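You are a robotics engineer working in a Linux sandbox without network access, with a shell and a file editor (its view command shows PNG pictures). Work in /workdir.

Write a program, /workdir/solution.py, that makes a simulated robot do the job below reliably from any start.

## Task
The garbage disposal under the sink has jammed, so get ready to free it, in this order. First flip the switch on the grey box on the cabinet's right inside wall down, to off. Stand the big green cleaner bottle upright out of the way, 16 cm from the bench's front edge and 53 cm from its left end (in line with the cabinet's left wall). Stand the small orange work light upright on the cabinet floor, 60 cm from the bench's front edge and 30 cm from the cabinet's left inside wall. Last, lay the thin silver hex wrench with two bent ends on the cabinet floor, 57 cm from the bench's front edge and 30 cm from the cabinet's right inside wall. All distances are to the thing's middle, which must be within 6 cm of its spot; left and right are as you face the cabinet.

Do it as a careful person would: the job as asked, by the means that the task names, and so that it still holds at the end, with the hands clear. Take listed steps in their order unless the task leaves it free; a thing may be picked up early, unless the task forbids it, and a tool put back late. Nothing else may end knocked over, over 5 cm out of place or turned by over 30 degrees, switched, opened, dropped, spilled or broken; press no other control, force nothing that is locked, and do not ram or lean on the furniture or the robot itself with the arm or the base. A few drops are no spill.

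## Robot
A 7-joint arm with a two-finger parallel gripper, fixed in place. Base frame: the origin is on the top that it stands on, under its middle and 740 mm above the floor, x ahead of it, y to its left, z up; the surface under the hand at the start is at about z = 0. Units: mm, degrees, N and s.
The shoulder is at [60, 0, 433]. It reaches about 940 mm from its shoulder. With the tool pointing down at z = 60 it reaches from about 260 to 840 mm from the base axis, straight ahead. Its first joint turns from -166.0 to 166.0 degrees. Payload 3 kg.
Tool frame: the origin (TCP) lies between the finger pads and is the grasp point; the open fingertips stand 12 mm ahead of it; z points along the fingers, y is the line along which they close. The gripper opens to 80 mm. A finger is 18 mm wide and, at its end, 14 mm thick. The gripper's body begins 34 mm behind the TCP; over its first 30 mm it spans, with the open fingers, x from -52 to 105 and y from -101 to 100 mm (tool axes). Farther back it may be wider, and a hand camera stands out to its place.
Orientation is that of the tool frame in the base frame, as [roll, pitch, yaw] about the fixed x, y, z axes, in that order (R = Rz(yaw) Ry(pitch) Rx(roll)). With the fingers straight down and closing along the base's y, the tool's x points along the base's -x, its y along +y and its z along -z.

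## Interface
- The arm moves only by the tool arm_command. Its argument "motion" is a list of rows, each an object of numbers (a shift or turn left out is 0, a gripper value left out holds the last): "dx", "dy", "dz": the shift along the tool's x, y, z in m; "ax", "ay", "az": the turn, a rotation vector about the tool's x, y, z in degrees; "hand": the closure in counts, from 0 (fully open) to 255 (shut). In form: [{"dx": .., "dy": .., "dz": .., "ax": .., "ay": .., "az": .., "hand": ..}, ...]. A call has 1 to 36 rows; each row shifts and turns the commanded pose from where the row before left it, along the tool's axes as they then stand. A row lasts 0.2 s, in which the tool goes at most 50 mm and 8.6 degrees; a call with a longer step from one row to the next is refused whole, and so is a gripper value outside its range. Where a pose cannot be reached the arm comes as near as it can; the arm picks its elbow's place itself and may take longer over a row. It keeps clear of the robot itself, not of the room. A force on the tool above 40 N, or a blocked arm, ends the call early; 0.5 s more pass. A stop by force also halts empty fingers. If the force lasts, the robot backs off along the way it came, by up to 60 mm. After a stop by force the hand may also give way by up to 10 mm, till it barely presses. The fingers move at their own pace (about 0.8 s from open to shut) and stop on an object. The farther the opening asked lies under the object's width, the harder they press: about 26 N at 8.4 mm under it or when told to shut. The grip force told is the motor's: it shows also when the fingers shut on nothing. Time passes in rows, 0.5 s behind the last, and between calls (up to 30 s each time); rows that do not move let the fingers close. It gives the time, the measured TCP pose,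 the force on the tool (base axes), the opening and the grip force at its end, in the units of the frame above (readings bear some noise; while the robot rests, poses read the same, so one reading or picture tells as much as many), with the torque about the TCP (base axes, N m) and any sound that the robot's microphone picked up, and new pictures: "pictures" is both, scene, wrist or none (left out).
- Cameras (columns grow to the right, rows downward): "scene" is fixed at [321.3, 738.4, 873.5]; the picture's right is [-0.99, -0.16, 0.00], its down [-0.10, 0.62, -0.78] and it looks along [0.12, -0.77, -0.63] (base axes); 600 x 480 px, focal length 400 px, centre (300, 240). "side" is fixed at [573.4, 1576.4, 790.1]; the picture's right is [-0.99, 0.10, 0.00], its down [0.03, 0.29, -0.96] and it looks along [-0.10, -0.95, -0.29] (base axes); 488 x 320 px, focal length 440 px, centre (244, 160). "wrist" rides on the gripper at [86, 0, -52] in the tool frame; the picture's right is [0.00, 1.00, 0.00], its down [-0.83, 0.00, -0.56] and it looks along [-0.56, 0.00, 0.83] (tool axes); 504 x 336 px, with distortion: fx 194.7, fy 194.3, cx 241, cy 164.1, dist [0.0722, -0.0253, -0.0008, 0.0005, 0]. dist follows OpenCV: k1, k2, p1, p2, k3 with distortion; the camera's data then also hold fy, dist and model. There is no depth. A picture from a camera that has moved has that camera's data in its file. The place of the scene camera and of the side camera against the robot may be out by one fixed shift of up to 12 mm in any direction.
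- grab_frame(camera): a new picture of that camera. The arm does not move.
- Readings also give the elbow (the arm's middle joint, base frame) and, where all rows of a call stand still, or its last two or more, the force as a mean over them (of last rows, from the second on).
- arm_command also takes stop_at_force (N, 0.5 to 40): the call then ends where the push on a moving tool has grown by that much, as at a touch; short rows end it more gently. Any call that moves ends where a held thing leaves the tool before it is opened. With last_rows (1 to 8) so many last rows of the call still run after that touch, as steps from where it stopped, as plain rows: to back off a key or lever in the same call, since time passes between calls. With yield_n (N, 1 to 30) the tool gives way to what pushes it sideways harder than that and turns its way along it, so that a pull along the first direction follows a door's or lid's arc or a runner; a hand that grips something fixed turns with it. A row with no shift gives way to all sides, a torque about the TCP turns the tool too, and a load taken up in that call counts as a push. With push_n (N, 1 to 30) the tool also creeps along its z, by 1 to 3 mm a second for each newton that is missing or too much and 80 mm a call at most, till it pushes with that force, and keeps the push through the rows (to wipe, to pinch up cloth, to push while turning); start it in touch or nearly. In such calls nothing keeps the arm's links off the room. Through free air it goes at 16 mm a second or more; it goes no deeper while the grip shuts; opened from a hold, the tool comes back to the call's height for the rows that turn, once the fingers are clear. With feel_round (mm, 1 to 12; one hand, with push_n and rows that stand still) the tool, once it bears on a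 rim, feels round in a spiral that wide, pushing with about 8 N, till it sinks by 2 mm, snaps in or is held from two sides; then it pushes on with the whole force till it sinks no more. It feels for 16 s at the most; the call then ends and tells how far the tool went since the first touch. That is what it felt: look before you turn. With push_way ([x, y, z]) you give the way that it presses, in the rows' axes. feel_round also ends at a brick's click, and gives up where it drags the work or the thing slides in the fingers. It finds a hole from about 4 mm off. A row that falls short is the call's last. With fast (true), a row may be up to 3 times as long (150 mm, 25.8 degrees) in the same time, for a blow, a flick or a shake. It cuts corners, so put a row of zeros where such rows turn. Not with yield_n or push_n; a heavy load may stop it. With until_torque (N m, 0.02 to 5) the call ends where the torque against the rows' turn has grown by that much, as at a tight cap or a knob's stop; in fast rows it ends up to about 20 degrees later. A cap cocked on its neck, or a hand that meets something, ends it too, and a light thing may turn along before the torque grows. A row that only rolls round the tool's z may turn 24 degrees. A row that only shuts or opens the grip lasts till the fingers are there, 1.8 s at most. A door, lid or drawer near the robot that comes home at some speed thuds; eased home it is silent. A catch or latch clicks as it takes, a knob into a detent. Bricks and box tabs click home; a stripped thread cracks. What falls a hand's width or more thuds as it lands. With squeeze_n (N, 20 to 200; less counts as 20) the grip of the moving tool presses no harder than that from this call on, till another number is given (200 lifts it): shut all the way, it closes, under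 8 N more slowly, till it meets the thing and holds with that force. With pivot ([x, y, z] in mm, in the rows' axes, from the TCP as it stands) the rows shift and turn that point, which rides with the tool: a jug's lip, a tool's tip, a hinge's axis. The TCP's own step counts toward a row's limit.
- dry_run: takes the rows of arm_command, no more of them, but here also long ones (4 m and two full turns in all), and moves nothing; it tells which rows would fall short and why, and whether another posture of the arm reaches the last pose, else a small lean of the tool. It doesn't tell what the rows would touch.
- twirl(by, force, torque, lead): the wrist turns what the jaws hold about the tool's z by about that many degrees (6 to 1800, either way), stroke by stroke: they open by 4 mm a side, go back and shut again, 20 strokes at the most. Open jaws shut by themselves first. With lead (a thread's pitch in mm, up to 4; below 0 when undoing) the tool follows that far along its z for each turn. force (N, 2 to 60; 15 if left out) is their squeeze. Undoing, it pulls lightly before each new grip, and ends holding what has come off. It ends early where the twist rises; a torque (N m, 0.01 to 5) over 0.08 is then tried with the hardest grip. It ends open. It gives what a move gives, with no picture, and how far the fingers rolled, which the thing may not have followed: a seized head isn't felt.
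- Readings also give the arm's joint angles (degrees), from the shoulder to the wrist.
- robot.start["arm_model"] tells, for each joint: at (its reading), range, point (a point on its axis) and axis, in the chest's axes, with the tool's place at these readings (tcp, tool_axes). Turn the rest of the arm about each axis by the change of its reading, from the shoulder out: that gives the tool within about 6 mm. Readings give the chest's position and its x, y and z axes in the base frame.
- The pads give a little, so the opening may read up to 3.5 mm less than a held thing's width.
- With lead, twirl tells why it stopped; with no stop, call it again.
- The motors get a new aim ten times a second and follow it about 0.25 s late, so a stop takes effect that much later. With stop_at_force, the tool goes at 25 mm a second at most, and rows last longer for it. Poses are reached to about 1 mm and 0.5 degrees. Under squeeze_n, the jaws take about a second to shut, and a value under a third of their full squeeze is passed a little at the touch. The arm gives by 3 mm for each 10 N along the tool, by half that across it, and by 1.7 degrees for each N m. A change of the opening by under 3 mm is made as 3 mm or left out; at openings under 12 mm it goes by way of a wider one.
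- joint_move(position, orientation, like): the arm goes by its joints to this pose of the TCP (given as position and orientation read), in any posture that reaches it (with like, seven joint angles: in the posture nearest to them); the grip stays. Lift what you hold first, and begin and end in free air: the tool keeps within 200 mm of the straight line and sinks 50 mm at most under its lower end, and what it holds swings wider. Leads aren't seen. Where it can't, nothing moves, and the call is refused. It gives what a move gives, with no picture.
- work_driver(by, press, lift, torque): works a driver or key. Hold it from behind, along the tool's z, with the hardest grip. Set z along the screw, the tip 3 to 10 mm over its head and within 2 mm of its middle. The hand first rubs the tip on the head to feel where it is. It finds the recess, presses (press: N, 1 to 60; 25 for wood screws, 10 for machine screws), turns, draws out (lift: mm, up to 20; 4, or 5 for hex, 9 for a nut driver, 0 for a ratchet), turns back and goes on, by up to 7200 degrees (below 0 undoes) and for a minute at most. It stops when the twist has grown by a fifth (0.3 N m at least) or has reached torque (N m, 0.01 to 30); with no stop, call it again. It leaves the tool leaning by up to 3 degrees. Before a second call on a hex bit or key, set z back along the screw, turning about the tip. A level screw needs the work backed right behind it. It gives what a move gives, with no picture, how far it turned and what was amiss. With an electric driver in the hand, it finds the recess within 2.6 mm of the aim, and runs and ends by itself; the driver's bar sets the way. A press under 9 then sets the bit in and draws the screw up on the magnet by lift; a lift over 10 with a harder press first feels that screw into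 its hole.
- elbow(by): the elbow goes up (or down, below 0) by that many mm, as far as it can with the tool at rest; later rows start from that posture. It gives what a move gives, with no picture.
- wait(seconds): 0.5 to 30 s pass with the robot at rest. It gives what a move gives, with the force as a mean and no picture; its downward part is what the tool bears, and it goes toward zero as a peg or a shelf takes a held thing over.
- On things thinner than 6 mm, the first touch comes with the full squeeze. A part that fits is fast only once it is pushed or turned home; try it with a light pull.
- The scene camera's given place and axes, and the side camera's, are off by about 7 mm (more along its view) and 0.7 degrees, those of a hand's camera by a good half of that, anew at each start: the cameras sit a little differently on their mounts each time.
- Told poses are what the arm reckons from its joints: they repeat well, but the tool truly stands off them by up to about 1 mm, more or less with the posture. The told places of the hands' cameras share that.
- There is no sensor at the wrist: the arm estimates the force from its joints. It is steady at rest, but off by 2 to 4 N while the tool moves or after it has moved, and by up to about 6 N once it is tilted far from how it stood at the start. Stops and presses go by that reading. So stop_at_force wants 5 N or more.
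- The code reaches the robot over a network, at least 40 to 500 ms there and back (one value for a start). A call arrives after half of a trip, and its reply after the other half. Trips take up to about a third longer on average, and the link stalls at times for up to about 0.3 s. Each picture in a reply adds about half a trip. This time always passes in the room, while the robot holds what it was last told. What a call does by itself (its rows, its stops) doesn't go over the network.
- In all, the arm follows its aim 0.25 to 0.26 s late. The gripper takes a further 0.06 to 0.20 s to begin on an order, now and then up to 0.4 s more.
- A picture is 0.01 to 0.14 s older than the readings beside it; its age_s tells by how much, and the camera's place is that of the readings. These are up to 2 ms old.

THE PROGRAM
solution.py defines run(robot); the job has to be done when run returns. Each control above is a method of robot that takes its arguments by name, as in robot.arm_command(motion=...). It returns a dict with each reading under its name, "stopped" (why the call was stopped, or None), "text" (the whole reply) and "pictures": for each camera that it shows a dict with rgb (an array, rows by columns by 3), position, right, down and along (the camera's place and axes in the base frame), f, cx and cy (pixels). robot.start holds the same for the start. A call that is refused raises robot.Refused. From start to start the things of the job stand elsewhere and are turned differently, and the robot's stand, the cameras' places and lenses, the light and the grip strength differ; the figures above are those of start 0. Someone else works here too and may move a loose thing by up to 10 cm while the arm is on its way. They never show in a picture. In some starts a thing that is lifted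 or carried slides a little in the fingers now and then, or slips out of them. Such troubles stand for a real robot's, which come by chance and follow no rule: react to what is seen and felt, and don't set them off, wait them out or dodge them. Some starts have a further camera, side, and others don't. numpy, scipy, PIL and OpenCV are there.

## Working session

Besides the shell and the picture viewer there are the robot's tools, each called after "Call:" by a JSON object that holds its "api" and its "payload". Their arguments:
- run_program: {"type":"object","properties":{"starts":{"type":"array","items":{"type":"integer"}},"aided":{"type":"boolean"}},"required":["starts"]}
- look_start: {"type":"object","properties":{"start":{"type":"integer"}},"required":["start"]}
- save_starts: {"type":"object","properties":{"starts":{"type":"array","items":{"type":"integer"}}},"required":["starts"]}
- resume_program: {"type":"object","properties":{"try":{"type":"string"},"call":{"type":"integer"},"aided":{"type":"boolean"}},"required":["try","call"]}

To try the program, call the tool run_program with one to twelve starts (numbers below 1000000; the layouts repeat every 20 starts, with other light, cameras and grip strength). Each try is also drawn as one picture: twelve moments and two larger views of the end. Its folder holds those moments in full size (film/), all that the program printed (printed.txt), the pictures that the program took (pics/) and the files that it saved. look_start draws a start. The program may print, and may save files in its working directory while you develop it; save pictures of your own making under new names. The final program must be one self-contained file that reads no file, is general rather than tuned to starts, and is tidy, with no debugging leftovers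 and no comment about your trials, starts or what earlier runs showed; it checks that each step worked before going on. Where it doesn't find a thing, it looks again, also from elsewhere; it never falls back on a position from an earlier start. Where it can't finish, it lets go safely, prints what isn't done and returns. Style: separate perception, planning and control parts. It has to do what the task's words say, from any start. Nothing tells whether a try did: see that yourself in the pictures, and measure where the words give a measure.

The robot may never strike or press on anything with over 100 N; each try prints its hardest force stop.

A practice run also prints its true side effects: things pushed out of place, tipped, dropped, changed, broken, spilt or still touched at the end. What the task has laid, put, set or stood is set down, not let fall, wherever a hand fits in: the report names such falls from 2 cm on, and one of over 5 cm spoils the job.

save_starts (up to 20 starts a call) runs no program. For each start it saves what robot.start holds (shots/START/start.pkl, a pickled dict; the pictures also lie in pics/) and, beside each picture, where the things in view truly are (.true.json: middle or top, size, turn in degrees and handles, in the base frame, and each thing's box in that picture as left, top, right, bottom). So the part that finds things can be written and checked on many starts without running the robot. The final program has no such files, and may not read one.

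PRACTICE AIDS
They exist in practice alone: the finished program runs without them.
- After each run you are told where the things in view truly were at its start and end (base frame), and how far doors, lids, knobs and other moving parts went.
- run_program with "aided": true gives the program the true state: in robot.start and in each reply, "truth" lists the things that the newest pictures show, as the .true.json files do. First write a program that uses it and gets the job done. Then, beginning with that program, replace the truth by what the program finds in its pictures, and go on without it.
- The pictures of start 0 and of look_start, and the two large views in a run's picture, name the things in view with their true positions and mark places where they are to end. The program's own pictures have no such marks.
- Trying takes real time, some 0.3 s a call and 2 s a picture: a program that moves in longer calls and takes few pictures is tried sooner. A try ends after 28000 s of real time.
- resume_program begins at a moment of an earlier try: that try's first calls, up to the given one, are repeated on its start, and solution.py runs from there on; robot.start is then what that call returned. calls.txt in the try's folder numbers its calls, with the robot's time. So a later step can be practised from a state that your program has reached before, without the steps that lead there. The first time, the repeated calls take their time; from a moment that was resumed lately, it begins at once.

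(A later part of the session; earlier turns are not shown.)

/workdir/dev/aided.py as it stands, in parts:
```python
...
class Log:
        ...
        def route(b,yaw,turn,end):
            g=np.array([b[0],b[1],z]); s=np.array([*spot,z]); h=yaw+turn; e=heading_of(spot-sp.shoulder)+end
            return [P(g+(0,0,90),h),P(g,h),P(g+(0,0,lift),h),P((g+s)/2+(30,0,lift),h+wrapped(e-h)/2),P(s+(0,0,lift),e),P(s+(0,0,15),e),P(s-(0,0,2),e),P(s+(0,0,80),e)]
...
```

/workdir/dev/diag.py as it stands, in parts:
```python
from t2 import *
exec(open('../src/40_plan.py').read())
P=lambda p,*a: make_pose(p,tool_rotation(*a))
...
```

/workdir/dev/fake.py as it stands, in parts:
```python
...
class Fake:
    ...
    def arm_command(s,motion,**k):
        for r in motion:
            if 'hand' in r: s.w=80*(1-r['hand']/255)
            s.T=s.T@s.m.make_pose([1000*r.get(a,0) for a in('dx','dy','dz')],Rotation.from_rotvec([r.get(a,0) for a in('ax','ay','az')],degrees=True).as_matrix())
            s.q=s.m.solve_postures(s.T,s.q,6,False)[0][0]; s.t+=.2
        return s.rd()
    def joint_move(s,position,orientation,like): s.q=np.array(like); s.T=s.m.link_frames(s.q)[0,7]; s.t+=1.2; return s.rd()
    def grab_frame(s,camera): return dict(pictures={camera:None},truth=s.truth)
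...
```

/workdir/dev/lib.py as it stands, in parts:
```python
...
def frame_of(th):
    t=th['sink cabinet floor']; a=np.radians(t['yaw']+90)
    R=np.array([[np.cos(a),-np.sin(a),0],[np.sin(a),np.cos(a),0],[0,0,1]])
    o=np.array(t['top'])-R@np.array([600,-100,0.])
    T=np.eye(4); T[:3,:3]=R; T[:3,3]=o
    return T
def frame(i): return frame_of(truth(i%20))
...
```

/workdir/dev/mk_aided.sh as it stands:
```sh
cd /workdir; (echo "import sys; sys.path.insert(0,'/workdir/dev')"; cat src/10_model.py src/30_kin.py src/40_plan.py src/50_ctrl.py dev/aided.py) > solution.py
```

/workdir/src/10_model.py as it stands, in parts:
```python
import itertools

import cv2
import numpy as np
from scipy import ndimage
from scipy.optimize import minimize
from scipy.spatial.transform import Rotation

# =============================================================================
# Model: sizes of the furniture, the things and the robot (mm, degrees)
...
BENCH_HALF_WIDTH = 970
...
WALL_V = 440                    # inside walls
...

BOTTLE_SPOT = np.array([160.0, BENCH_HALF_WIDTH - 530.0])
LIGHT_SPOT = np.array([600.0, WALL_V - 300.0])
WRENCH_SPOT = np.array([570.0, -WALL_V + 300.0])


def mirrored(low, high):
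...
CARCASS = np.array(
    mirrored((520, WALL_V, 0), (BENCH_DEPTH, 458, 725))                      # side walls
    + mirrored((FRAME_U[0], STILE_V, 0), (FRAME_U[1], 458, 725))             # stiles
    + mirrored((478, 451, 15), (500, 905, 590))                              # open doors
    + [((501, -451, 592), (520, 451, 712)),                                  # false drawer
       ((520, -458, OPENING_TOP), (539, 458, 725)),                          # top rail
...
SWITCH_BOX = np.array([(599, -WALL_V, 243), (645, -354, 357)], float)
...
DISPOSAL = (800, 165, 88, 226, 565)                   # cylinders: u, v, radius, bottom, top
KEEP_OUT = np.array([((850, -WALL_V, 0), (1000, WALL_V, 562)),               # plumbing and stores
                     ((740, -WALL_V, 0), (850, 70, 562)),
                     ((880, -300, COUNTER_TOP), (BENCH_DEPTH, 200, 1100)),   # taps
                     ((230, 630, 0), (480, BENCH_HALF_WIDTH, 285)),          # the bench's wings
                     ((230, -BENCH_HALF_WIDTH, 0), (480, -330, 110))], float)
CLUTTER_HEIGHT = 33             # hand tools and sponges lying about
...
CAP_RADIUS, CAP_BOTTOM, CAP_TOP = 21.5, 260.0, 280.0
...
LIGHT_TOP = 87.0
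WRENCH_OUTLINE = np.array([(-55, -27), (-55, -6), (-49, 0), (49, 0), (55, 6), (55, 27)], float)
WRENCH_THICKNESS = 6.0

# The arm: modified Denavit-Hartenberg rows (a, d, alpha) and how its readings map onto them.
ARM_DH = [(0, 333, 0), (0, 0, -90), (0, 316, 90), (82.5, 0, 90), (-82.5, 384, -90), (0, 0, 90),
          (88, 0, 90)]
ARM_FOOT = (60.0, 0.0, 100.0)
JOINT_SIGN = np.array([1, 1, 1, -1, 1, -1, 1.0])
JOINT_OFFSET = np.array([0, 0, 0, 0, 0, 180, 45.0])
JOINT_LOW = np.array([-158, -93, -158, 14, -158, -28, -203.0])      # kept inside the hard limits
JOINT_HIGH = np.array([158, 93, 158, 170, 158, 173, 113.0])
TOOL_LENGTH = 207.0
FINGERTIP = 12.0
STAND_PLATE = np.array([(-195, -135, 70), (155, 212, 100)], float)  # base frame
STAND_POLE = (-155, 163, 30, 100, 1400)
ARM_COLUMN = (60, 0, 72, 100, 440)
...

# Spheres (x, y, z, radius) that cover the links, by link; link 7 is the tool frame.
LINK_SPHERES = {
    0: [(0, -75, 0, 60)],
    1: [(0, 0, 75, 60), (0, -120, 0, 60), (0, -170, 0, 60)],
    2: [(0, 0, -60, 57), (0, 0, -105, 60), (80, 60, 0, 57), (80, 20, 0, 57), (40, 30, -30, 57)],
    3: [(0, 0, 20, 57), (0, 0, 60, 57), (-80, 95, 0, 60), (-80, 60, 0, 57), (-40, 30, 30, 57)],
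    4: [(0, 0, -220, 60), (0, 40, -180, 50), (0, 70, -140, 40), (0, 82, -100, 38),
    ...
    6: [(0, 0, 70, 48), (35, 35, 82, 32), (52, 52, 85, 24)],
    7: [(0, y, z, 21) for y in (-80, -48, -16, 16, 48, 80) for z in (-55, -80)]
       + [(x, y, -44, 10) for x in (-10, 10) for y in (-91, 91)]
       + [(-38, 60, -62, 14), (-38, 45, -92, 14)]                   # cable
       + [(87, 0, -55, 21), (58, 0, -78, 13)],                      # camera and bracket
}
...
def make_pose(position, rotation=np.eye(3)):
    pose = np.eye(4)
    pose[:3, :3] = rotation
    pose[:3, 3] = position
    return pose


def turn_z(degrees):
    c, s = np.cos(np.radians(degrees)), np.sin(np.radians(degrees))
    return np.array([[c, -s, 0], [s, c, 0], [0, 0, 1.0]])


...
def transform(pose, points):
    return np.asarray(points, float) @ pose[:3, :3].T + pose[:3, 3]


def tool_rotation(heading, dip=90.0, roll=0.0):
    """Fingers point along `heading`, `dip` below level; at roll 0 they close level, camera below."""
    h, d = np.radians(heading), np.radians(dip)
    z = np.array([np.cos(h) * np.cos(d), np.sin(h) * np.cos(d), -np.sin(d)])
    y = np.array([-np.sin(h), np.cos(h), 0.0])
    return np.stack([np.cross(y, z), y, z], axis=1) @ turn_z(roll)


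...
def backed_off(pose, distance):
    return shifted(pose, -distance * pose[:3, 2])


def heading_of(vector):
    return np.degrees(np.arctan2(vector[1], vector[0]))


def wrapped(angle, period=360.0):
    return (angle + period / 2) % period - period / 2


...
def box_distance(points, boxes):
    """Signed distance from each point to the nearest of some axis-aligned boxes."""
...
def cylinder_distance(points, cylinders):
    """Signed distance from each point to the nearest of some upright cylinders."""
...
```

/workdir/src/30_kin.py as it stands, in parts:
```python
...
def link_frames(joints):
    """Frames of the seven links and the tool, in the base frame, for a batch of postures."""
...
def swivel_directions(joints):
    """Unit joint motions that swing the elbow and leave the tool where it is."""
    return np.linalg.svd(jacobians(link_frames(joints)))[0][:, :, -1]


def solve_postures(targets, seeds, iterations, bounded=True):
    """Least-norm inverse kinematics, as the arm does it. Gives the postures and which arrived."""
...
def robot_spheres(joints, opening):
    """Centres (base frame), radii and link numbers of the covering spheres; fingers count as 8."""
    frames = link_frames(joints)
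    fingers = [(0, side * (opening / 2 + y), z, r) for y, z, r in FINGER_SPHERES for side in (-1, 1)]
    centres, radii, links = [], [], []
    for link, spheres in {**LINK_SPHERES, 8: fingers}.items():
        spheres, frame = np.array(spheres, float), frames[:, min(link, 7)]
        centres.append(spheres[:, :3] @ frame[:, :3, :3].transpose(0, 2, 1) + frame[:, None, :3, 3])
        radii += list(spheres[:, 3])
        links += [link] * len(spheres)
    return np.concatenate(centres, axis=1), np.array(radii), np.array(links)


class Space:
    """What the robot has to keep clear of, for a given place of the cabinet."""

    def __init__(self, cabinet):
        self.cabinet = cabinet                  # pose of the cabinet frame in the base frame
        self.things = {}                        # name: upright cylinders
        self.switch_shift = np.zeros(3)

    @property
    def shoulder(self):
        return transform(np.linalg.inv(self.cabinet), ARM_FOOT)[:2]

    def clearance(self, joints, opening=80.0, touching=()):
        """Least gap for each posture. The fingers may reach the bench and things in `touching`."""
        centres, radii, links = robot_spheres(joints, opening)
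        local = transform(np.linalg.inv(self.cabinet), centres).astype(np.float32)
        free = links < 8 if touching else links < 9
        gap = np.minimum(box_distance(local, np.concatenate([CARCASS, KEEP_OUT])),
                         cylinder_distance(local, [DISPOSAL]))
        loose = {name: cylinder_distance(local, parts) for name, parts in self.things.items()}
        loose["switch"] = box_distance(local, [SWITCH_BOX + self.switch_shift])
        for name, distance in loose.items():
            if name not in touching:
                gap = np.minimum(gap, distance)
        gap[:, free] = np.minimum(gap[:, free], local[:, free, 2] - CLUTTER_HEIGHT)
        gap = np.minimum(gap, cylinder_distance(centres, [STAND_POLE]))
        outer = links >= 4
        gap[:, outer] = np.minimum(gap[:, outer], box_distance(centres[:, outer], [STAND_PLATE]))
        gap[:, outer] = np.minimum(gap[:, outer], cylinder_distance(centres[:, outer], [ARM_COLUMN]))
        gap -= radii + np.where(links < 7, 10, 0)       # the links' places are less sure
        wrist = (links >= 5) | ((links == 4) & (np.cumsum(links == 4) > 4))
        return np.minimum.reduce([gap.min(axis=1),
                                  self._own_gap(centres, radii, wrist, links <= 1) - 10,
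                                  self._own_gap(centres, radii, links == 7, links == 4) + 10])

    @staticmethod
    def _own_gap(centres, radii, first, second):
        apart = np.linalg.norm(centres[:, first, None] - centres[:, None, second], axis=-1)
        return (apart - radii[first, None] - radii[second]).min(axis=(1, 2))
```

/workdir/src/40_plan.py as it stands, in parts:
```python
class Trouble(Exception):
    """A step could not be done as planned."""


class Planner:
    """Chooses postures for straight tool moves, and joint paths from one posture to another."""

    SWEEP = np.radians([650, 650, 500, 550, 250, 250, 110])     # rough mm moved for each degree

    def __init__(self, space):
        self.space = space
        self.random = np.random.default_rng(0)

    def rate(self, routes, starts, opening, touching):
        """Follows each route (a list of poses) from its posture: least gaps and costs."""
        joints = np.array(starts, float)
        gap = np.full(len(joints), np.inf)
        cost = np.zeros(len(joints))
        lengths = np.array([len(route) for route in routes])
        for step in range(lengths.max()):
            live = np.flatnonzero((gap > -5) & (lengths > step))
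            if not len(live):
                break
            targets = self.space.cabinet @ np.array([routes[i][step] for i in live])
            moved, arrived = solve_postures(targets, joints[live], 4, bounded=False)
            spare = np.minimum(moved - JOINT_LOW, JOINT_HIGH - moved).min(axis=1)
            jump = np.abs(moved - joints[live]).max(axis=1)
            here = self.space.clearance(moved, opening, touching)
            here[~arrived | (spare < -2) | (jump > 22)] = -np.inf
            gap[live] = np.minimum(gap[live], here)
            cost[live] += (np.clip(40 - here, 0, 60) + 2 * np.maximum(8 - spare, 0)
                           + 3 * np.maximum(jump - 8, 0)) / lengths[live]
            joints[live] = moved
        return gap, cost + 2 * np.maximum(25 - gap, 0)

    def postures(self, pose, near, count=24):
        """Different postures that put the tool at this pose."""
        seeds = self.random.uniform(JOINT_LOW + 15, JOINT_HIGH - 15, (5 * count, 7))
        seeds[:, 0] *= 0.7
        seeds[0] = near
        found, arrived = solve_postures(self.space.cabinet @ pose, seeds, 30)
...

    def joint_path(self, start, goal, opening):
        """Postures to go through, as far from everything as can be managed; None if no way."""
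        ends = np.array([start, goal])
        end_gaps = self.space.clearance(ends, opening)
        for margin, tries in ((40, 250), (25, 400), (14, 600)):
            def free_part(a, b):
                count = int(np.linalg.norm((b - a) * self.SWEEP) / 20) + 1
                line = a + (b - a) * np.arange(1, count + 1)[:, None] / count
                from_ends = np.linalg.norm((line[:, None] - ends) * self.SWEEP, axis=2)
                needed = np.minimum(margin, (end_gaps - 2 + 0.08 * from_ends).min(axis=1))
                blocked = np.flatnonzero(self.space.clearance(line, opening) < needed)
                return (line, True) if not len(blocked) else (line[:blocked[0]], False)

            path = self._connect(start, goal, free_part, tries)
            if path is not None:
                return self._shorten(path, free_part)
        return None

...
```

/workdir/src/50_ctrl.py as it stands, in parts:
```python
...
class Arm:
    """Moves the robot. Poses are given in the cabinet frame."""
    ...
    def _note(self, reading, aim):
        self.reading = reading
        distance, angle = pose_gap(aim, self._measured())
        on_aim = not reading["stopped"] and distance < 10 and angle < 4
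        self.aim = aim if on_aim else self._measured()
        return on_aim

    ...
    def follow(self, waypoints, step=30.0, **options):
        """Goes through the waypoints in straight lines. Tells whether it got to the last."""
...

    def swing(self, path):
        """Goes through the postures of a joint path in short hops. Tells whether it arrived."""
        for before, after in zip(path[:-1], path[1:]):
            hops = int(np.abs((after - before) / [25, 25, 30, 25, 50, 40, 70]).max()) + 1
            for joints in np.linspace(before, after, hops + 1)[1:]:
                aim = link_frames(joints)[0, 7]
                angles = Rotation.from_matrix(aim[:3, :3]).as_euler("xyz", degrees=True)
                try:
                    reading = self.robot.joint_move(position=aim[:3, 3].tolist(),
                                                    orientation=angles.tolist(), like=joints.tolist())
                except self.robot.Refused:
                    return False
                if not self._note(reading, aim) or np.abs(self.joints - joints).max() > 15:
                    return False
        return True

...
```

```bash
cd /workdir; python3 - <<'E'
s=open('src/30_kin.py').read()
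i=s.index('class Space:')
s=s[:i]+'''class Space:
    """What the robot has to keep clear of, for a given place of the cabinet."""

    def __init__(self, cabinet):
        self.cabinet = cabinet                  # pose of the cabinet frame in the base frame
        self.places = {}                        # thing: where it was last seen or put

    @property
    def shoulder(self):
        return transform(np.linalg.inv(self.cabinet), ARM_FOOT)[:2]

    def distance(self, points, ignore=None):
        """From points (cabinet frame) to the furniture, the robot's stand and the things."""
        points = points.astype(np.float32)
        boxes = [*CARCASS, *KEEP_OUT] + ([] if ignore == "switch" else [SWITCH_BOX])
        cylinders = [DISPOSAL, (*transform(np.linalg.inv(self.cabinet), (*STAND_POLE[:2], 0))[:2],
                                *STAND_POLE[2:])]
        for thing, place in self.places.items():
            if thing != ignore:
                cylinders += [(place.u, place.v, *part) for part in thing.body]
        return np.minimum(box_distance(points, boxes), cylinder_distance(points, cylinders))

    def base_distance(self, points):
        """From points (cabinet frame) to the robot's own plate and column."""
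        points = transform(self.cabinet, points)
        return np.minimum(box_distance(points, [STAND_PLATE]), cylinder_distance(points, [ARM_COLUMN]))

    def gaps(self, joints, opening, touching=None):
        """Gap of each covering sphere. While `touching` a thing, the fingers may go down to the bench."""
        centres, radii, links = robot_spheres(joints, opening)
        local = transform(np.linalg.inv(self.cabinet), centres)
        gap = self.distance(local, touching)
        raised = links < (FINGERS if touching else FINGERS + 1)
        gap[:, raised] = np.minimum(gap[:, raised], local[:, raised, 2] - CLUTTER_HEIGHT)
        outer = links >= 4
        gap[:, outer] = np.minimum(gap[:, outer], self.base_distance(local[:, outer]))
        gap -= radii + np.where(links < HAND, 10, 0)            # the links' places are less sure
        wrist = (links >= 5) | ((links == 4) & (np.cumsum(links == 4) > 4))
        return np.column_stack([gap, self._own_gap(centres, radii, wrist, links <= 1) - 10,
                                self._own_gap(centres, radii, links == HAND, links == 4) + 10])

    def clearance(self, joints, opening, touching=None):
        return self.gaps(joints, opening, touching).min(axis=1)

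    @staticmethod
    def _own_gap(centres, radii, first, second):
        apart = np.linalg.norm(centres[:, first, None] - centres[:, None, second], axis=-1)
        return (apart - radii[first, None] - radii[second]).min(axis=(1, 2))


'''
s=s.replace('''    """Centres (base frame), radii and link numbers of the covering spheres; fingers count as 8."""''','''    """Centres (base frame), radii and link numbers of the covering spheres."""''')
s=s.replace("{**LINK_SPHERES, 8: fingers}","{**LINK_SPHERES, FINGERS: fingers}").replace("min(link, 7)","min(link, HAND)")
open('src/30_kin.py','w').write(s)

s=open('src/10_model.py').read()
s=s.replace("import itertools\n","import itertools\nfrom collections import namedtuple\n")
s=s.replace("from scipy.optimize import minimize\n","from scipy.optimize import minimize\nfrom scipy.sparse import coo_matrix\nfrom scipy.sparse.csgraph import dijkstra\n")
s=s.replace('''BOTTLE_SPOT = np.array([160.0, BENCH_HALF_WIDTH - 530.0])
LIGHT_SPOT = np.array([600.0, WALL_V - 300.0])
WRENCH_SPOT = np.array([570.0, -WALL_V + 300.0])

''','')
s=s.replace('''WRENCH_THICKNESS = 6.0
''','''WRENCH_THICKNESS = 6.0

# spot: where it is to go; body: upright cylinders (radius, bottom, top) round its middle;
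# grip_height: of the TCP; opening: of the jaws on the way in; widths: that a good grip reads.
Thing = namedtuple("Thing", "name spot body grip_height opening widths")
Place = namedtuple("Place", "u v yaw")

BOTTLE = Thing("cleaner bottle", (160.0, BENCH_HALF_WIDTH - 530.0),
               ((47, 0, 45), (52, 45, 235), (24, 235, CAP_TOP)), 270.0, 72.0, (33, 47))
LIGHT = Thing("work light", (600.0, WALL_V - 300.0),
              ((39, 0, 10), (28, 10, LIGHT_TOP)), 64.0, 80.0, (25, 50))
WRENCH = Thing("hex wrench", (570.0, -WALL_V + 300.0),
               ((62, 0, WRENCH_THICKNESS),), 13.5, 36.0, (2, 9))
''')
s=s.replace('''# Spheres (x, y, z, radius) that cover the links, by link; link 7 is the tool frame.
''','''# Spheres (x, y, z, radius) that cover the links, by link; the hand's are in the tool frame.
HAND, FINGERS = 7, 8
''').replace("    7: [(0, y, z, 21)","    HAND: [(0, y, z, 21)").replace('''       + [(x, y, -44, 10)''','''          + [(x, y, -44, 10)''').replace('''       + [(-38, 60, -62, 14), (-38, 45, -92, 14)]                   #''','''          + [(-38, 60, -62, 14), (-38, 45, -92, 14)]                #''').replace('''       + [(87, 0, -55, 21), (58, 0, -78, 13)],                      #''','''          + [(87, 0, -55, 21), (58, 0, -78, 13)],                   #''')
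open('src/10_model.py','w').write(s)

s=open('src/40_plan.py').read()
i=s.index('    def joint_path(')
head='''class Trouble(Exception):
    """A step could not be done as planned."""


# A stop on a route: the TCP stands `back` mm short of the point, along the fingers. On the way to a
# `loose` stop the hand may turn about the vertical and the elbow may swing.
Stop = namedtuple("Stop", "point back loose", defaults=(0.0, False))
Step = namedtuple("Step", "pose joints swivel stop")


class Planner:
    """Chooses how the arm follows a route, and joint paths from one posture to another."""

    SWEEP = np.radians([650, 650, 500, 550, 250, 250, 110])     # rough mm moved for each degree
    BEAM = 150

    def __init__(self, space):
        self.space = space
        self.random = np.random.default_rng(0)

    def postures(self, pose, near, count=40):
        """Different postures that put the tool at this pose."""
        seeds = self.random.uniform(JOINT_LOW + 15, JOINT_HIGH - 15, (5 * count, 7))
        seeds[:, 0] *= 0.7
        seeds[0] = near
        found, arrived = solve_postures(self.space.cabinet @ pose, seeds, 30)
        kept = []
        for joints in found[arrived]:
            if len(kept) < count and all(np.abs(joints - other).max() > 10 for other in kept):
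                kept.append(joints)
        return kept

    def begin(self, turns, route, joints, opening, touching=None):
        """Best steps along a route, with any of the (rotation, penalty) `turns` and any posture."""
        starts, rotations, costs = [], [], []
        for rotation, penalty in turns:
            pose = backed_off(make_pose(route[0].point, rotation), route[0].back)
            for posture in self.postures(pose, joints):
                if self.space.clearance(posture, opening)[0] > 6:
                    starts.append(posture)
                    rotations.append(rotation)
                    costs.append(penalty + np.linalg.norm((posture - joints) * self.SWEEP) / 60)
        return self._search(starts, rotations, costs, route, opening, touching) if starts else None

    def proceed(self, pose, route, joints, opening, touching=None):
        """Best steps along a route from the present pose and posture."""
        steps = self._search([joints], [pose[:3, :3]], [0.0], [Stop(pose[:3, 3])] + list(route),
                             opening, touching)
        return steps and [step._replace(stop=step.stop - 1) for step in steps[1:]]

    def _search(self, joints, rotations, costs, route, opening, touching):
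        """Beam search over the hand's heading and the elbow's swing; None if all ways fail."""
        joints, rotations, costs = np.array(joints), np.array(rotations), np.array(costs, float)
        least = min(2.0, self.space.clearance(joints, opening, touching).max() - 3)
        layers = []
        for index, (point, back, loose) in self._stations(route):
            moves = list(itertools.product((0, -6, 6), (0, -12, 12))) if loose else [(0, 0)]
            turn, swivel = np.repeat(moves, len(joints), axis=0).T
            parent = np.tile(np.arange(len(joints)), len(moves))
            seeds = joints[parent] + swivel[:, None] * swivel_directions(joints)[parent]
            poses = np.tile(np.eye(4), (len(parent), 1, 1))
            poses[:, :3, :3] = np.concatenate([turn_z(angle) @ rotations for angle, _ in moves])
            poses[:, :3, 3] = point - back * poses[:, :3, 2]
            moved, arrived = solve_postures(self.space.cabinet @ poses, seeds, 4, bounded=False)
            spare = np.minimum(moved - JOINT_LOW, JOINT_HIGH - moved).min(axis=1)
            jump = np.abs(moved - seeds).max(axis=1)
            gap = self.space.clearance(moved, opening, touching)
            total = (costs[parent] + 0.1 * np.abs(turn) + 0.6 * np.abs(swivel)
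                     + np.maximum(35 - gap, 0) ** 2 / 20 + 2 * np.maximum(6 - spare, 0)
                     + np.maximum(jump - 8, 0))
            kept = np.flatnonzero(arrived & (spare > -3) & (jump < 18) & (gap > least))
            if not len(kept):
                return None
            kept = kept[np.argsort(total[kept])]
            distinct = np.unique(np.round(moved[kept] / 12), axis=0, return_index=True)[1]
            kept = kept[np.sort(distinct)][:self.BEAM]
            joints, rotations, costs = moved[kept], poses[kept, :3, :3], total[kept]
            layers.append((parent[kept], poses[kept], joints, swivel[kept] != 0, index))
        steps, best = [], 0
        for parent, poses, joints, swivel, index in reversed(layers):
            steps.append(Step(poses[best], joints[best], swivel[best], index))
            best = parent[best]
        return steps[::-1]

    @staticmethod
    def _stations(route, spacing=25.0):
        """Evenly spaced stops along a route, each with the number of the stop that it leads to."""
        yield 0, Stop(np.array(route[0].point, float), route[0].back)
        for index, (a, b) in enumerate(zip(route[:-1], route[1:]), start=1):
            start, end = np.array([*a.point, a.back]), np.array([*b.point, b.back])
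            count = max(1, int(np.ceil(np.linalg.norm(end - start) / spacing)))
            for row in np.linspace(start, end, count + 1)[1:]:
                yield index, Stop(row[:3], row[3], b.loose)

    def way_for(self, thing, start, lift, least):
        """Points (u, v) that take a lifted thing to its spot with room round it; None if no way."""
        cell = 10.0
        us, vs = np.arange(40, 900, cell), np.arange(-520, 700, cell)
        grid = np.stack(np.meshgrid(us, vs, indexing="ij"), axis=-1)
        room = np.full(grid.shape[:2], np.inf)
        for radius, bottom, top in thing.body:
            for height in np.linspace(bottom, top, int((top - bottom) / 30) + 2):
                points = np.dstack([grid, np.full(room.shape, lift + height)])
                room = np.minimum(room, self.space.side_distance(points, thing) - radius)
        first, last = (np.ravel_multi_index((np.abs(us - u).argmin(), np.abs(vs - v).argmin()),
                                            room.shape) for u, v in (start, thing.spot))
        for end in (first, last):
            near = np.linalg.norm(grid - grid.reshape(-1, 2)[end], axis=-1) < 40
            room[near & (room >= room.flat[end])] = np.maximum(room, least)[near & (room >= room.flat[end])]
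        toll = np.where(room >= least, 1 + (np.maximum(60 - room, 0) / 20) ** 2, np.inf)
        number = np.arange(room.size).reshape(room.shape)
        links = []
        for du, dv in ((0, 1), (1, 0), (1, 1), (1, -1), (1, 2), (2, 1), (1, -2), (2, -1)):
            a = number[:len(us) - du, max(-dv, 0):len(vs) - max(dv, 0)].ravel()
            b = a + du * len(vs) + dv
            links.append(np.stack([a, b, np.hypot(du, dv) * (toll.flat[a] + toll.flat[b])]))
        a, b, weight = np.hstack(links)
        usable = np.isfinite(weight)
        graph = coo_matrix((weight[usable], (a[usable].astype(int), b[usable].astype(int))),
                           shape=(room.size, room.size))
        length, onward = dijkstra(graph, directed=False, indices=last, return_predecessors=True)
        if not np.isfinite(length[first]):
            return None
        chain = [first]
        while chain[-1] != last:
            chain.append(onward[chain[-1]])
        line = grid.reshape(-1, 2)[chain].astype(np.float32)
        corners = cv2.approxPolyDP(line[:, None], 5.0, False)[1:-1, 0]
        return [*corners, np.array(thing.spot)]

'''
s=head+s[i:]
s=s.replace('''        end_gaps = self.space.clearance(ends, opening)''','''        end_gaps = self.space.gaps(ends, opening)''')
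s=s.replace('''                needed = np.minimum(margin, (end_gaps - 2 + 0.08 * from_ends).min(axis=1))
                blocked = np.flatnonzero(self.space.clearance(line, opening) < needed)''','''                needed = np.minimum(margin, (end_gaps - 2 + 0.08 * from_ends[..., None]).min(axis=1))
                blocked = np.flatnonzero((self.space.gaps(line, opening) < needed).any(axis=1))''')
open('src/40_plan.py','w').write(s)
E
```

```text
(no output)
```

```bash
cd /workdir; python3 - <<'E'
s=open('src/30_kin.py').read()
i=s.index('    def distance(self'); j=s.index('    def gaps(')
s=s[:i]+'''    def obstacles(self, ignore):
        """Boxes and upright cylinders in the cabinet frame: furniture, the stand's pole, things."""
        boxes = [*CARCASS, *KEEP_OUT] + ([] if ignore == "switch" else [SWITCH_BOX])
        pole = transform(np.linalg.inv(self.cabinet), (*STAND_POLE[:2], 0))
        cylinders = [DISPOSAL, (*pole[:2], *STAND_POLE[2:])]
        for thing, place in self.places.items():
            if thing != ignore:
                cylinders += [(place.u, place.v, *part) for part in thing.body]
        return boxes, cylinders

    def room_for(self, thing, points, lift):
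        """Level gap round a thing that is carried over these points, `lift` above the bench."""
        boxes, cylinders = self.obstacles(thing)
        widest = max(part[0] for part in thing.body)
        room = box_distance(transform(self.cabinet, points) + (0, 0, STAND_PLATE[:, 2].mean()),
                            [STAND_PLATE]) - widest
        for radius, bottom, top in thing.body:
            low, high = lift + bottom - 10, lift + top + 10
            walls = [((*a[:2], -1e4), (*b[:2], 1e4)) for a, b in boxes if a[2] < high and b[2] > low]
            posts = [(*c[:3], -1e4, 1e4) for c in cylinders if c[3] < high and c[4] > low]
            room = np.minimum.reduce([room, box_distance(points, walls) - radius,
                                      cylinder_distance(points, posts) - radius])
        return room

'''+s[j:]
s=s.replace('''        local = transform(np.linalg.inv(self.cabinet), centres)
        gap = self.distance(local, touching)
''','''        local = transform(np.linalg.inv(self.cabinet), centres).astype(np.float32)
        boxes, cylinders = self.obstacles(touching)
        gap = np.minimum(box_distance(local, boxes), cylinder_distance(local, cylinders))
''').replace('''        gap[:, outer] = np.minimum(gap[:, outer], self.base_distance(local[:, outer]))
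''','''        gap[:, outer] = np.minimum.reduce([gap[:, outer],
                                           box_distance(centres[:, outer], [STAND_PLATE]),
                                           cylinder_distance(centres[:, outer], [ARM_COLUMN])])
''')
open('src/30_kin.py','w').write(s)

s=open('src/40_plan.py').read()
i=s.index('    def way_for('); j=s.index('    def joint_path(')
s=s[:i]+'''    def way_for(self, thing, start, lift, least=14.0):
        """Points (u, v) that take a lifted thing to its spot with room round it; None if no way."""
        us, vs = np.arange(40, 900, 10.0), np.arange(-520, 700, 10.0)
        points = np.stack(np.meshgrid(us, vs, [0.0], indexing="ij"), axis=-1).reshape(-1, 3)
        room = self.space.room_for(thing, points, lift)
        toll = 1 + (np.maximum(55 - room, 0) / 20) ** 2 + 50 * np.maximum(least - room, 0)
        number = np.arange(len(points)).reshape(len(us), len(vs))
        links = []
        for du, dv in ((0, 1), (1, 0), (1, 1), (1, -1), (1, 2), (2, 1), (1, -2), (2, -1)):
            a = number[:len(us) - du, max(-dv, 0):len(vs) - max(dv, 0)].ravel()
            b = a + du * len(vs) + dv
            links.append((a, b, np.hypot(du, dv) * (toll[a] + toll[b])))
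        a, b, weight = map(np.concatenate, zip(*links))
        first, last = (np.linalg.norm(points[:, :2] - end, axis=1).argmin()
                       for end in (start, thing.spot))
        onward = dijkstra(coo_matrix((weight, (a, b)), shape=(len(points),) * 2), directed=False,
                          indices=last, return_predecessors=True)[1]
        chain = [first]
        while chain[-1] != last:
            chain.append(onward[chain[-1]])
        if room[chain].min() < min(least, room[first], room[last]) - 3:
            return None
        corners = cv2.approxPolyDP(points[chain, None, :2].astype(np.float32), 5.0, False)
        return [*corners[1:-1, 0], thing.spot]

'''+s[j:]
open('src/40_plan.py','w').write(s)

s=open('src/50_ctrl.py').read()
i=s.index('    def swing(')
s=s[:i]+'''    def hop(self, joints):
        """Goes to a nearby posture. Tells whether it arrived."""
        aim = link_frames(joints)[0, HAND]
        angles = Rotation.from_matrix(aim[:3, :3]).as_euler("xyz", degrees=True)
        try:
            reading = self.robot.joint_move(position=aim[:3, 3].tolist(), orientation=angles.tolist(),
                                            like=joints.tolist())
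        except self.robot.Refused:
            return False
        return self._note(reading, aim) and np.abs(self.joints - joints).max() < 15

    def swing(self, path):
        """Goes through the postures of a joint path in short hops. Tells whether it arrived."""
        for before, after in zip(path[:-1], path[1:]):
            hops = int(np.abs((after - before) / [25, 25, 30, 25, 50, 40, 70]).max()) + 1
            if not all(map(self.hop, np.linspace(before, after, hops + 1)[1:])):
                return False
        return True

    def perform(self, steps, step=15.0, **options):
        """Takes planned steps. Tells whether it got to the last."""
        for swivel, group in itertools.groupby(steps, key=lambda planned: planned.swivel):
            group = list(group)
            if swivel:
                done = all(self.hop(planned.joints) for planned in group)
            else:
                done = self.follow([planned.pose for planned in group], step, **options)
            if not done:
                return False
        return True

    def set_opening(self, width):
        counts = int(round(255 * (1 - np.clip(width / 80, 0, 1))))
        self._note(self.robot.arm_command(motion=[{"hand": counts}]), self.aim)

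    def picture(self, camera):
        return self.robot.grab_frame(camera=camera)["pictures"][camera]


'''
open('src/50_ctrl.py','w').write(s)
E
cat > dev/logw.py <<'E'
import time
class Log:
    def __init__(s,robot,C=None): s.r=robot; s.start=robot.start; s.Refused=robot.Refused; s.n=0; s.last=robot.start; s.C=C; s.hook=None
    def __getattr__(s,name):
        f=getattr(s.r,name)
        def g(**k):
            s.n+=1
            try: r=f(**k)
            except s.Refused as x: print(s.n,name,'REFUSED',x); raise
            s.last=r
            if 'position' in r and name!='grab_frame':
                extra=[l for l in r['text'].split('\n') if l.split(':')[0] not in('clock','position','orientation','ft_force','ft_torque','gripper_width','grasp_force','joint angles','elbow','chest position','chest axes',"joints allow a turn about the tool's z of",'pictures')]
                if name!='joint_move' or extra or np.abs(np.array(k['like'])-r['joint angles']).max()>4 or r['grasp_force']>3:
                    C=s.C() if callable(s.C) else s.C
                    print(s.n,name[:5],'t',r['clock'],transform(np.linalg.inv(C),r['position']).round(1).tolist(),'q',np.round(r['joint angles']).astype(int).tolist(),'F',r['ft_force'],'w',r['gripper_width'],r['grasp_force'],extra or '',np.round(k['like']) if 'like' in k else '')
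            if s.hook: s.hook(r)
            return r
        return g
E
cat > dev/aided.py <<'E'
from lib import frame_of
NAMES={'green cleaner bottle':BOTTLE,'work light':LIGHT,'offset hex wrench':WRENCH}
def run(robot):
    robot=Log(robot)
    th={t['name']:t for t in robot.start['truth']}
    C=frame_of(th); robot.C=C; Ci=np.linalg.inv(C); yaw0=heading_of(C[:3,0])
    sp=Space(C); pl=Planner(sp); arm=Arm(robot,sp); seen={}
    def note(r):
        for t in r.get('truth',[]):
            if 'centre' in t and 'button' not in t['name'] and 'cap' not in t['name']:
                v=(transform(Ci,t['centre']).round(),round(wrapped(t.get('yaw',0)-yaw0)),t.get('tilt'),t.get('now'))
                if t['name'] in seen and (np.abs(seen[t['name']][0]-v[0]).max()>2):
                    print('     ',robot.n,t['name'],*v,'rel',(v[0]-arm.pose[:3,3]).round())
                seen[t['name']]=v
                if t['name'] in NAMES: sp.places[NAMES[t['name']]]=Place(v[0][0],v[0][1],v[1])
    def look(c='wrist'): arm.picture(c); note(robot.last)
    note(robot.start); print(seen)
    def go(steps,opening):
        t=time.time(); path=pl.joint_path(arm.joints,steps[0].joints,opening)
        print('path',None if path is None else len(path),round(time.time()-t,1))
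        if path is None or not arm.swing(path): raise Trouble('no way')
    def view(p,*a):
        st=pl.begin([(tool_rotation(*a),0)],[Stop(p)],arm.joints,80); go(st,80); look()
    view((330,0,500),0,90); view((250,280,480),90,90)
    arm.set_opening(0)
    R=tool_rotation(-65,15,90)
    route=[Stop(p,12) for p in((545,-330,335),(565,-365,335),(584,-400,335),(584,-400,305))]
    st=pl.begin([(R,0)],route,arm.joints,0,'switch'); go(st,0); look()
    tip=lambda p: backed_off(make_pose(p,R),12)
    arm.follow([tip(route[1].point)]); look(); arm.follow([tip(route[2].point)],step=10); look(); print(seen['disposal switch'])
    for z in(322,316,312,308):
        arm.follow([tip((584,-400,z))],step=4,stop_at_force=12); look(); print(z,seen['disposal switch'])
        if seen['disposal switch'][3]<-20: break
    arm.follow([tip(route[2].point),tip(route[1].point)],step=15); look(); arm.follow([tip(route[0].point)]); look()
    for th in(BOTTLE,LIGHT,WRENCH):
      for attempt in range(3):
        arm.set_opening(th.opening); look('scene')
        p=sp.places[th]; g=np.array([p.u,p.v,th.grip_height]); up=np.array([0,0,1.])
        if np.hypot(p.u-th.spot[0],p.v-th.spot[1])<40: break
        if th==BOTTLE: turns=[(tool_rotation(h,0,180),0) for h in(30,33)]
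        else: turns=[(tool_rotation(p.yaw+k),20*(k%180>0)) for k in range(0,360,90 if th==LIGHT else 180)]
        def carry(lift,start):
            way=pl.way_for(th,start,lift)
            if way is None: return None
            s=np.array([*th.spot,th.grip_height])
            return [Stop((*w,th.grip_height+lift),0,True) for w in way]+[Stop(s+10*up),Stop(s-2*up),Stop(s,45),Stop(s+(60 if th==BOTTLE else 10)*up,70)]
        st=None
        for lift in(40,105):
            out=[Stop(g+28*up),Stop(g+(-50,-25,40)),Stop(g+(-110,-25,lift))] if th==BOTTLE and p.u>650 else [Stop(g+lift*up)]
            t=time.time(); c=carry(lift,out[-1].point[:2])
            if c is not None:
                route=[Stop(g,100),Stop(g,50),Stop(g)]+out+c
                st=pl.begin(turns,route,arm.joints,th.opening,th)
            print(th.name,'lift',lift,c and [np.round(x.point[:2]).tolist() for x in c[:-4]],st and (len(st),sum(x.swivel for x in st),sp.clearance([x.joints for x in st],th.opening,th).min().round()),round(time.time()-t,1))
            if st: break
        if not st: raise Trouble('no plan')
        go(st,th.opening); look()
        moved=lambda: np.hypot(sp.places[th].u-p.u,sp.places[th].v-p.v)>4
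        if moved(): print('MOVED at 100'); continue
        arm.perform([x for x in st if x.stop==1]); look()
        if moved(): print('MOVED at 50'); arm.follow([st[0].pose]); continue
        arm.perform([x for x in st if x.stop==2]); look(); arm.set_opening(0); look()
        n=len(route); rest=[x for x in st if 2<x.stop<n-3]; lost=False
        for k in range(0,len(rest),3):
            arm.perform(rest[k:k+3]); look()
            if not th.widths[0]<=arm.opening<=th.widths[1]: print('LOST'); lost=True; break
        if lost:
            arm.set_opening(80); look(); arm.follow([backed_off(arm.pose,70)]); look(); continue
        arm.perform([x for x in st if x.stop==n-3],step=5,stop_at_force=8); look(); arm.set_opening(th.opening)
        arm.perform([x for x in st if x.stop>n-3]); look()
    view((330,0,500),0,90); view((250,280,480),90,90); print(seen)
E
echo "cd /workdir; (echo \"import sys; sys.path.insert(0,'/workdir/dev')\"; cat src/10_model.py src/30_kin.py src/40_plan.py src/50_ctrl.py dev/logw.py dev/aided.py) > solution.py" > dev/mk_aided.sh; bash dev/mk_aided.sh; cd dev; for i in 0 3 6 15 16; do python3 fake.py $i 2>&1 | grep -v "^[0-9]* arm_c" | cut -c1-250 | grep -v "^3[0-9][0-9] "| awk '!/lift|path/ || !s[$0]++' | head -40; done
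```

```text
/workdir/solution.py:646: UserWarning: Gimbal lock detected. Setting third angle to zero since it is not possible to uniquely determine all angles.
  if path is None or not arm.swing(path): raise Trouble('no way')
/workdir/solution.py:615: UserWarning: Gimbal lock detected. Setting third angle to zero since it is not possible to uniquely determine all angles.
  try: r=f(**k)
===== 0
{'green cleaner bottle': (array([722., 355., 138.]), 142, 0, None), 'work light': (array([413., 211.,  41.]), -62, 0, None), 'offset hex wrench': (array([390.,  61.,   3.]), -78, 0, None), 'left cabinet door': (array([477., 678., 307.]), 45, None, 17
path 3 0.0
path 2 0.0
(array([ 120., -200.,    0.]), 45, None, -25)
cleaner bottle lift 40 [[570.0, 310.0], [510.0, 310.0], [250.0, 440.0], [160.0, 440.0]] (42, np.int64(0), np.float64(16.0)) 1.2
path 4 0.1
LOST
cleaner bottle lift 40 [[570.0, 310.0], [510.0, 310.0], [250.0, 440.0], [160.0, 440.0]] (42, np.int64(0), np.float64(16.0)) 1.1
LOST
LOST
work light lift 40 [[550.0, 140.0], [600.0, 140.0]] (23, np.int64(0), np.float64(33.0)) 0.6
LOST
LOST
LOST
hex wrench lift 40 [[410.0, 20.0], [570.0, -140.0]] (26, np.int64(0), np.float64(12.0)) 0.7
LOST
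LOST
LOST
path 3 0.1
{'green cleaner bottle': (array([722., 355., 138.]), 142, 0, None), 'work light': (array([413., 211.,  41.]), -62, 0, None), 'offset hex wrench': (array([390.,  61.,   3.]), -78, 0, None), 'left cabinet door': (array([477., 678., 307.]), 45, None, 17
/workdir/solution.py:646: UserWarning: Gimbal lock detected. Setting third angle to zero since it is not possible to uniquely determine all angles.
  if path is None or not arm.swing(path): raise Trouble('no way')
/workdir/solution.py:615: UserWarning: Gimbal lock detected. Setting third angle to zero since it is not possible to uniquely determine all angles.
  try: r=f(**k)
===== 3
{'green cleaner bottle': (array([722., 355., 138.]), 142, 0, None), 'work light': (array([447., 265.,  41.]), -167, 0, None), 'offset hex wrench': (array([401., 136.,   3.]), 97, 0, None), 'tank temperature dial': (array([ 963., -252.,  313.]), 0, No
path 4 0.2
path 2 0.0
path 3 0.1
(array([ 120., -100.,    0.]), 0, None, -25)
cleaner bottle lift 40 [[590.0, 290.0], [590.0, 260.0], [560.0, 190.0], [530.0, 160.0], [470.0, 130.0], [420.0, 130.0], [380.0, 150.0], [320.0, 210.0], [250.0, 350.0], [160.0, 440.0]] (55, np.int64(7), np.float64(16.0)) 1.6
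LOST
cleaner bottle lift 40 [[590.0, 290.0], [590.0, 260.0], [560.0, 190.0], [530.0, 160.0], [470.0, 130.0], [420.0, 130.0], [380.0, 150.0], [320.0, 210.0], [250.0, 350.0], [160.0, 440.0]] (55, np.int64(8), np.float64(16.0)) 1.7
LOST
cleaner bottle lift 40 [[590.0, 290.0], [590.0, 260.0], [560.0, 190.0], [530.0, 160.0], [470.0, 130.0], [420.0, 130.0], [380.0, 150.0], [320.0, 210.0], [250.0, 350.0], [160.0, 440.0]] (55, np.int64(8), np.float64(16.0)) 1.6
LOST
work light lift 40 [[510.0, 230.0], [600.0, 140.0]] (23, np.int64(0), np.float64(51.0)) 0.6
LOST
work light lift 40 [[510.0, 230.0], [600.0, 140.0]] (23, np.int64(0), np.float64(50.0)) 0.6
LOST
work light lift 40 [[510.0, 230.0], [600.0, 140.0]] (23, np.int64(0), np.float64(49.0)) 0.6
LOST
hex wrench lift 40 [[420.0, 120.0], [520.0, -80.0], [570.0, -140.0]] (28, np.int64(0), np.float64(12.0)) 0.8
LOST
LOST
LOST
{'green cleaner bottle': (array([722., 355., 138.]), 142, 0, None), 'work light': (array([447., 265.,  41.]), -167, 0, None), 'offset hex wrench': (array([401., 136.,   3.]), 97, 0, None), 'tank temperature dial': (array([ 963., -252.,  313.]), 0, No
/workdir/solution.py:646: UserWarning: Gimbal lock detected. Setting third angle to zero since it is not possible to uniquely determine all angles.
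  if path is None or not arm.swing(path): raise Trouble('no way')
/workdir/solution.py:615: UserWarning: Gimbal lock detected. Setting third angle to zero since it is not possible to uniquely determine all angles.
  try: r=f(**k)
===== 6
{'green cleaner bottle': (array([722., 355., 138.]), 142, 0, None), 'work light': (array([442., 311.,  41.]), -43, 0, None), 'offset hex wrench': (array([398., 115.,   3.]), -112, 0, None), 'disposal switch': (array([ 121., -100.,    0.]), 45, None, 
path 3 0.0
path 2 0.0
path 3 0.1
(array([ 121., -100.,    0.]), 45, None, -25)
cleaner bottle lift 40 [[570.0, 250.0], [520.0, 200.0], [480.0, 180.0], [410.0, 180.0], [350.0, 210.0], [330.0, 230.0], [290.0, 310.0], [160.0, 440.0]] (50, np.int64(4), np.float64(16.0)) 1.3
path 4 0.1
LOST
LOST
LOST
work light lift 40 [[450.0, 290.0], [600.0, 140.0]] (24, np.int64(0), np.float64(32.0)) 0.7
LOST
LOST
LOST
hex wrench lift 40 [[480.0, -50.0], [570.0, -140.0]] (28, np.int64(0), np.float64(12.0)) 0.9
LOST
hex wrench lift 40 [[480.0, -50.0], [570.0, -140.0]] (28, np.int64(0), np.float64(12.0)) 0.8
LOST
LOST
path 5 0.2
{'green cleaner bottle': (array([722., 355., 138.]), 142, 0, None), 'work light': (array([442., 311.,  41.]), -43, 0, None), 'offset hex wrench': (array([398., 115.,   3.]), -112, 0, None), 'disposal switch': (array([ 121., -100.,    0.]), 45, None, 
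/workdir/solution.py:646: UserWarning: Gimbal lock detected. Setting third angle to zero since it is not possible to uniquely determine all angles.
  if path is None or not arm.swing(path): raise Trouble('no way')
/workdir/solution.py:615: UserWarning: Gimbal lock detected. Setting third angle to zero since it is not possible to uniquely determine all angles.
  try: r=f(**k)
===== 15
      0 disposal switch [ 120. -100.    0.] 0 None -25 rel [-322.  -96. -543.]
{'disposal switch': (array([ 120., -100.,    0.]), 0, None, -25), 'green cleaner bottle': (array([722., 355., 138.]), 142, 0, None), 'work light': (array([464., 331.,  41.]), 25, 0, None), 'offset hex wrench': (array([397.,  78.,   3.]), -121, 0, Non
path 2 0.0
      2 disposal switch [ 587. -389.  306.] 0 None 25.0 rel [ 257. -389. -194.]
      2 disposal switch [ 120. -100.    0.] 0 None -25 rel [-210. -100. -500.]
      5 disposal switch [ 587. -389.  306.] 0 None 25.0 rel [ 337. -669. -174.]
      5 disposal switch [ 120. -100.    0.] 0 None -25 rel [-130. -380. -480.]
path 4 0.1
      13 disposal switch [ 587. -389.  306.] 0 None 25.0 rel [ 47. -70. -32.]
      13 disposal switch [ 120. -100.    0.] 0 None -25 rel [-420.  219. -338.]
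      15 disposal switch [ 587. -389.  306.] 0 None 25.0 rel [ 27. -35. -32.]
      15 disposal switch [ 120. -100.    0.] 0 None -25 rel [-440.  254. -338.]
      17 disposal switch [ 587. -389.  306.] 0 None 25.0 rel [  8.   0. -32.]
      17 disposal switch [ 120. -100.    0.] 0 None -25 rel [-459.  289. -338.]
(array([ 120., -100.,    0.]), 0, None, -25)
      19 disposal switch [ 587. -389.  306.] 0 None 25.0 rel [  8.   0. -19.]
      19 disposal switch [ 120. -100.    0.] 0 None -25 rel [-459.  289. -325.]
      21 disposal switch [ 587. -389.  306.] 0 None 25.0 rel [ 27. -35. -32.]
      21 disposal switch [ 120. -100.    0.] 0 None -25 rel [-440.  254. -338.]
      23 disposal switch [ 587. -389.  306.] 0 None 25.0 rel [ 47. -70. -32.]
      23 disposal switch [ 120. -100.    0.] 0 None -25 rel [-420.  219. -338.]
      25 disposal switch [ 587. -389.  306.] 0 None 25.0 rel [ 47. -70. -32.]
      25 disposal switch [ 120. -100.    0.] 0 None -25 rel [-420.  219. -338.]
cleaner bottle lift 40 [[570.0, 250.0], [540.0, 220.0], [500.0, 200.0], [430.0, 200.0], [370.0, 230.0], [160.0, 440.0]] (47, np.int64(8), np.float64(16.0)) 1.2
path 3 0.1
      31 disposal switch [ 587. -389.  306.] 0 None 25.0 rel [ -48. -694.   36.]
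      31 disposal switch [ 120. -100.    0.] 0 None -25 rel [-515. -405. -270.]
      33 disposal switch [ 587. -389.  306.] 0 None 25.0 rel [ -92. -719.   36.]
      33 disposal switch [ 120. -100.    0.] 0 None -25 rel [-559. -430. -270.]
      35 disposal switch [ 587. -389.  306.] 0 None 25.0 rel [-135. -744.   36.]
      35 disposal switch [ 120. -100.    0.] 0 None -25 rel [-602. -455. -270.]
      37 disposal switch [ 587. -389.  306.] 0 None 25.0 rel [-135. -744.   36.]
      37 disposal switch [ 120. -100.    0.] 0 None -25 rel [-602. -455. -270.]
      39 disposal switch [ 587. -389.  306.] 0 None 25.0 rel [-118. -736.    4.]
      39 disposal switch [ 120. -100.    0.] 0 None -25 rel [-585. -447. -302.]
/workdir/solution.py:646: UserWarning: Gimbal lock detected. Setting third angle to zero since it is not possible to uniquely determine all angles.
  if path is None or not arm.swing(path): raise Trouble('no way')
/workdir/solution.py:615: UserWarning: Gimbal lock detected. Setting third angle to zero since it is not possible to uniquely determine all angles.
  try: r=f(**k)
===== 16
      0 disposal switch [ 120. -100.    0.] 0 None -25 rel [-330.   64. -469.]
{'disposal switch': (array([ 120., -100.,    0.]), 0, None, -25), 'green cleaner bottle': (array([722., 355., 138.]), 142, 0, None), 'work light': (array([444., 253.,  41.]), -140, 0, None), 'offset hex wrench': (array([410.,  81.,   3.]), 89, 0, Non
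path 3 0.0
      3 disposal switch [ 587. -389.  306.] 0 None 25.0 rel [ 257. -389. -194.]
      3 disposal switch [ 120. -100.    0.] 0 None -25 rel [-210. -100. -500.]
path 2 0.0
      6 disposal switch [ 587. -389.  306.] 0 None 25.0 rel [ 337. -669. -174.]
      6 disposal switch [ 120. -100.    0.] 0 None -25 rel [-130. -380. -480.]
path 4 0.1
      12 disposal switch [ 587. -389.  306.] 0 None 25.0 rel [ 47. -70. -32.]
      12 disposal switch [ 120. -100.    0.] 0 None -25 rel [-420.  219. -338.]
      14 disposal switch [ 587. -389.  306.] 0 None 25.0 rel [ 27. -35. -32.]
      14 disposal switch [ 120. -100.    0.] 0 None -25 rel [-440.  254. -338.]
      16 disposal switch [ 587. -389.  306.] 0 None 25.0 rel [  8.   0. -32.]
      16 disposal switch [ 120. -100.    0.] 0 None -25 rel [-459.  289. -338.]
(array([ 120., -100.,    0.]), 0, None, -25)
      18 disposal switch [ 587. -389.  306.] 0 None 25.0 rel [  8.   0. -19.]
      18 disposal switch [ 120. -100.    0.] 0 None -25 rel [-459.  289. -325.]
      20 disposal switch [ 587. -389.  306.] 0 None 25.0 rel [ 27. -35. -32.]
      20 disposal switch [ 120. -100.    0.] 0 None -25 rel [-440.  254. -338.]
      22 disposal switch [ 587. -389.  306.] 0 None 25.0 rel [ 47. -70. -32.]
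      22 disposal switch [ 120. -100.    0.] 0 None -25 rel [-420.  219. -338.]
      24 disposal switch [ 587. -389.  306.] 0 None 25.0 rel [ 47. -70. -32.]
      24 disposal switch [ 120. -100.    0.] 0 None -25 rel [-420.  219. -338.]
cleaner bottle lift 40 [[590.0, 320.0], [550.0, 320.0], [450.0, 370.0], [390.0, 380.0], [270.0, 440.0], [160.0, 440.0]] (43, np.int64(5), np.float64(16.0)) 1.0
path 3 0.1
      30 disposal switch [ 587. -389.  306.] 0 None 25.0 rel [ -48. -694.   36.]
      30 disposal switch [ 120. -100.    0.] 0 None -25 rel [-515. -405. -270.]
      32 disposal switch [ 587. -389.  306.] 0 None 25.0 rel [ -92. -719.   36.]
      32 disposal switch [ 120. -100.    0.] 0 None -25 rel [-559. -430. -270.]
      34 disposal switch [ 587. -389.  306.] 0 None 25.0 rel [-135. -744.   36.]
      34 disposal switch [ 120. -100.    0.] 0 None -25 rel [-602. -455. -270.]
      36 disposal switch [ 587. -389.  306.] 0 None 25.0 rel [-135. -744.   36.]
      36 disposal switch [ 120. -100.    0.] 0 None -25 rel [-602. -455. -270.]
      38 disposal switch [ 587. -389.  306.] 0 None 25.0 rel [-118. -736.    4.]
```

```bash
cd /workdir; sed -i 's/tool_rotation(h,0,180)/tool_rotation(h,2,180)/' dev/aided.py; bash dev/mk_aided.sh
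```

```text
(no output)
```

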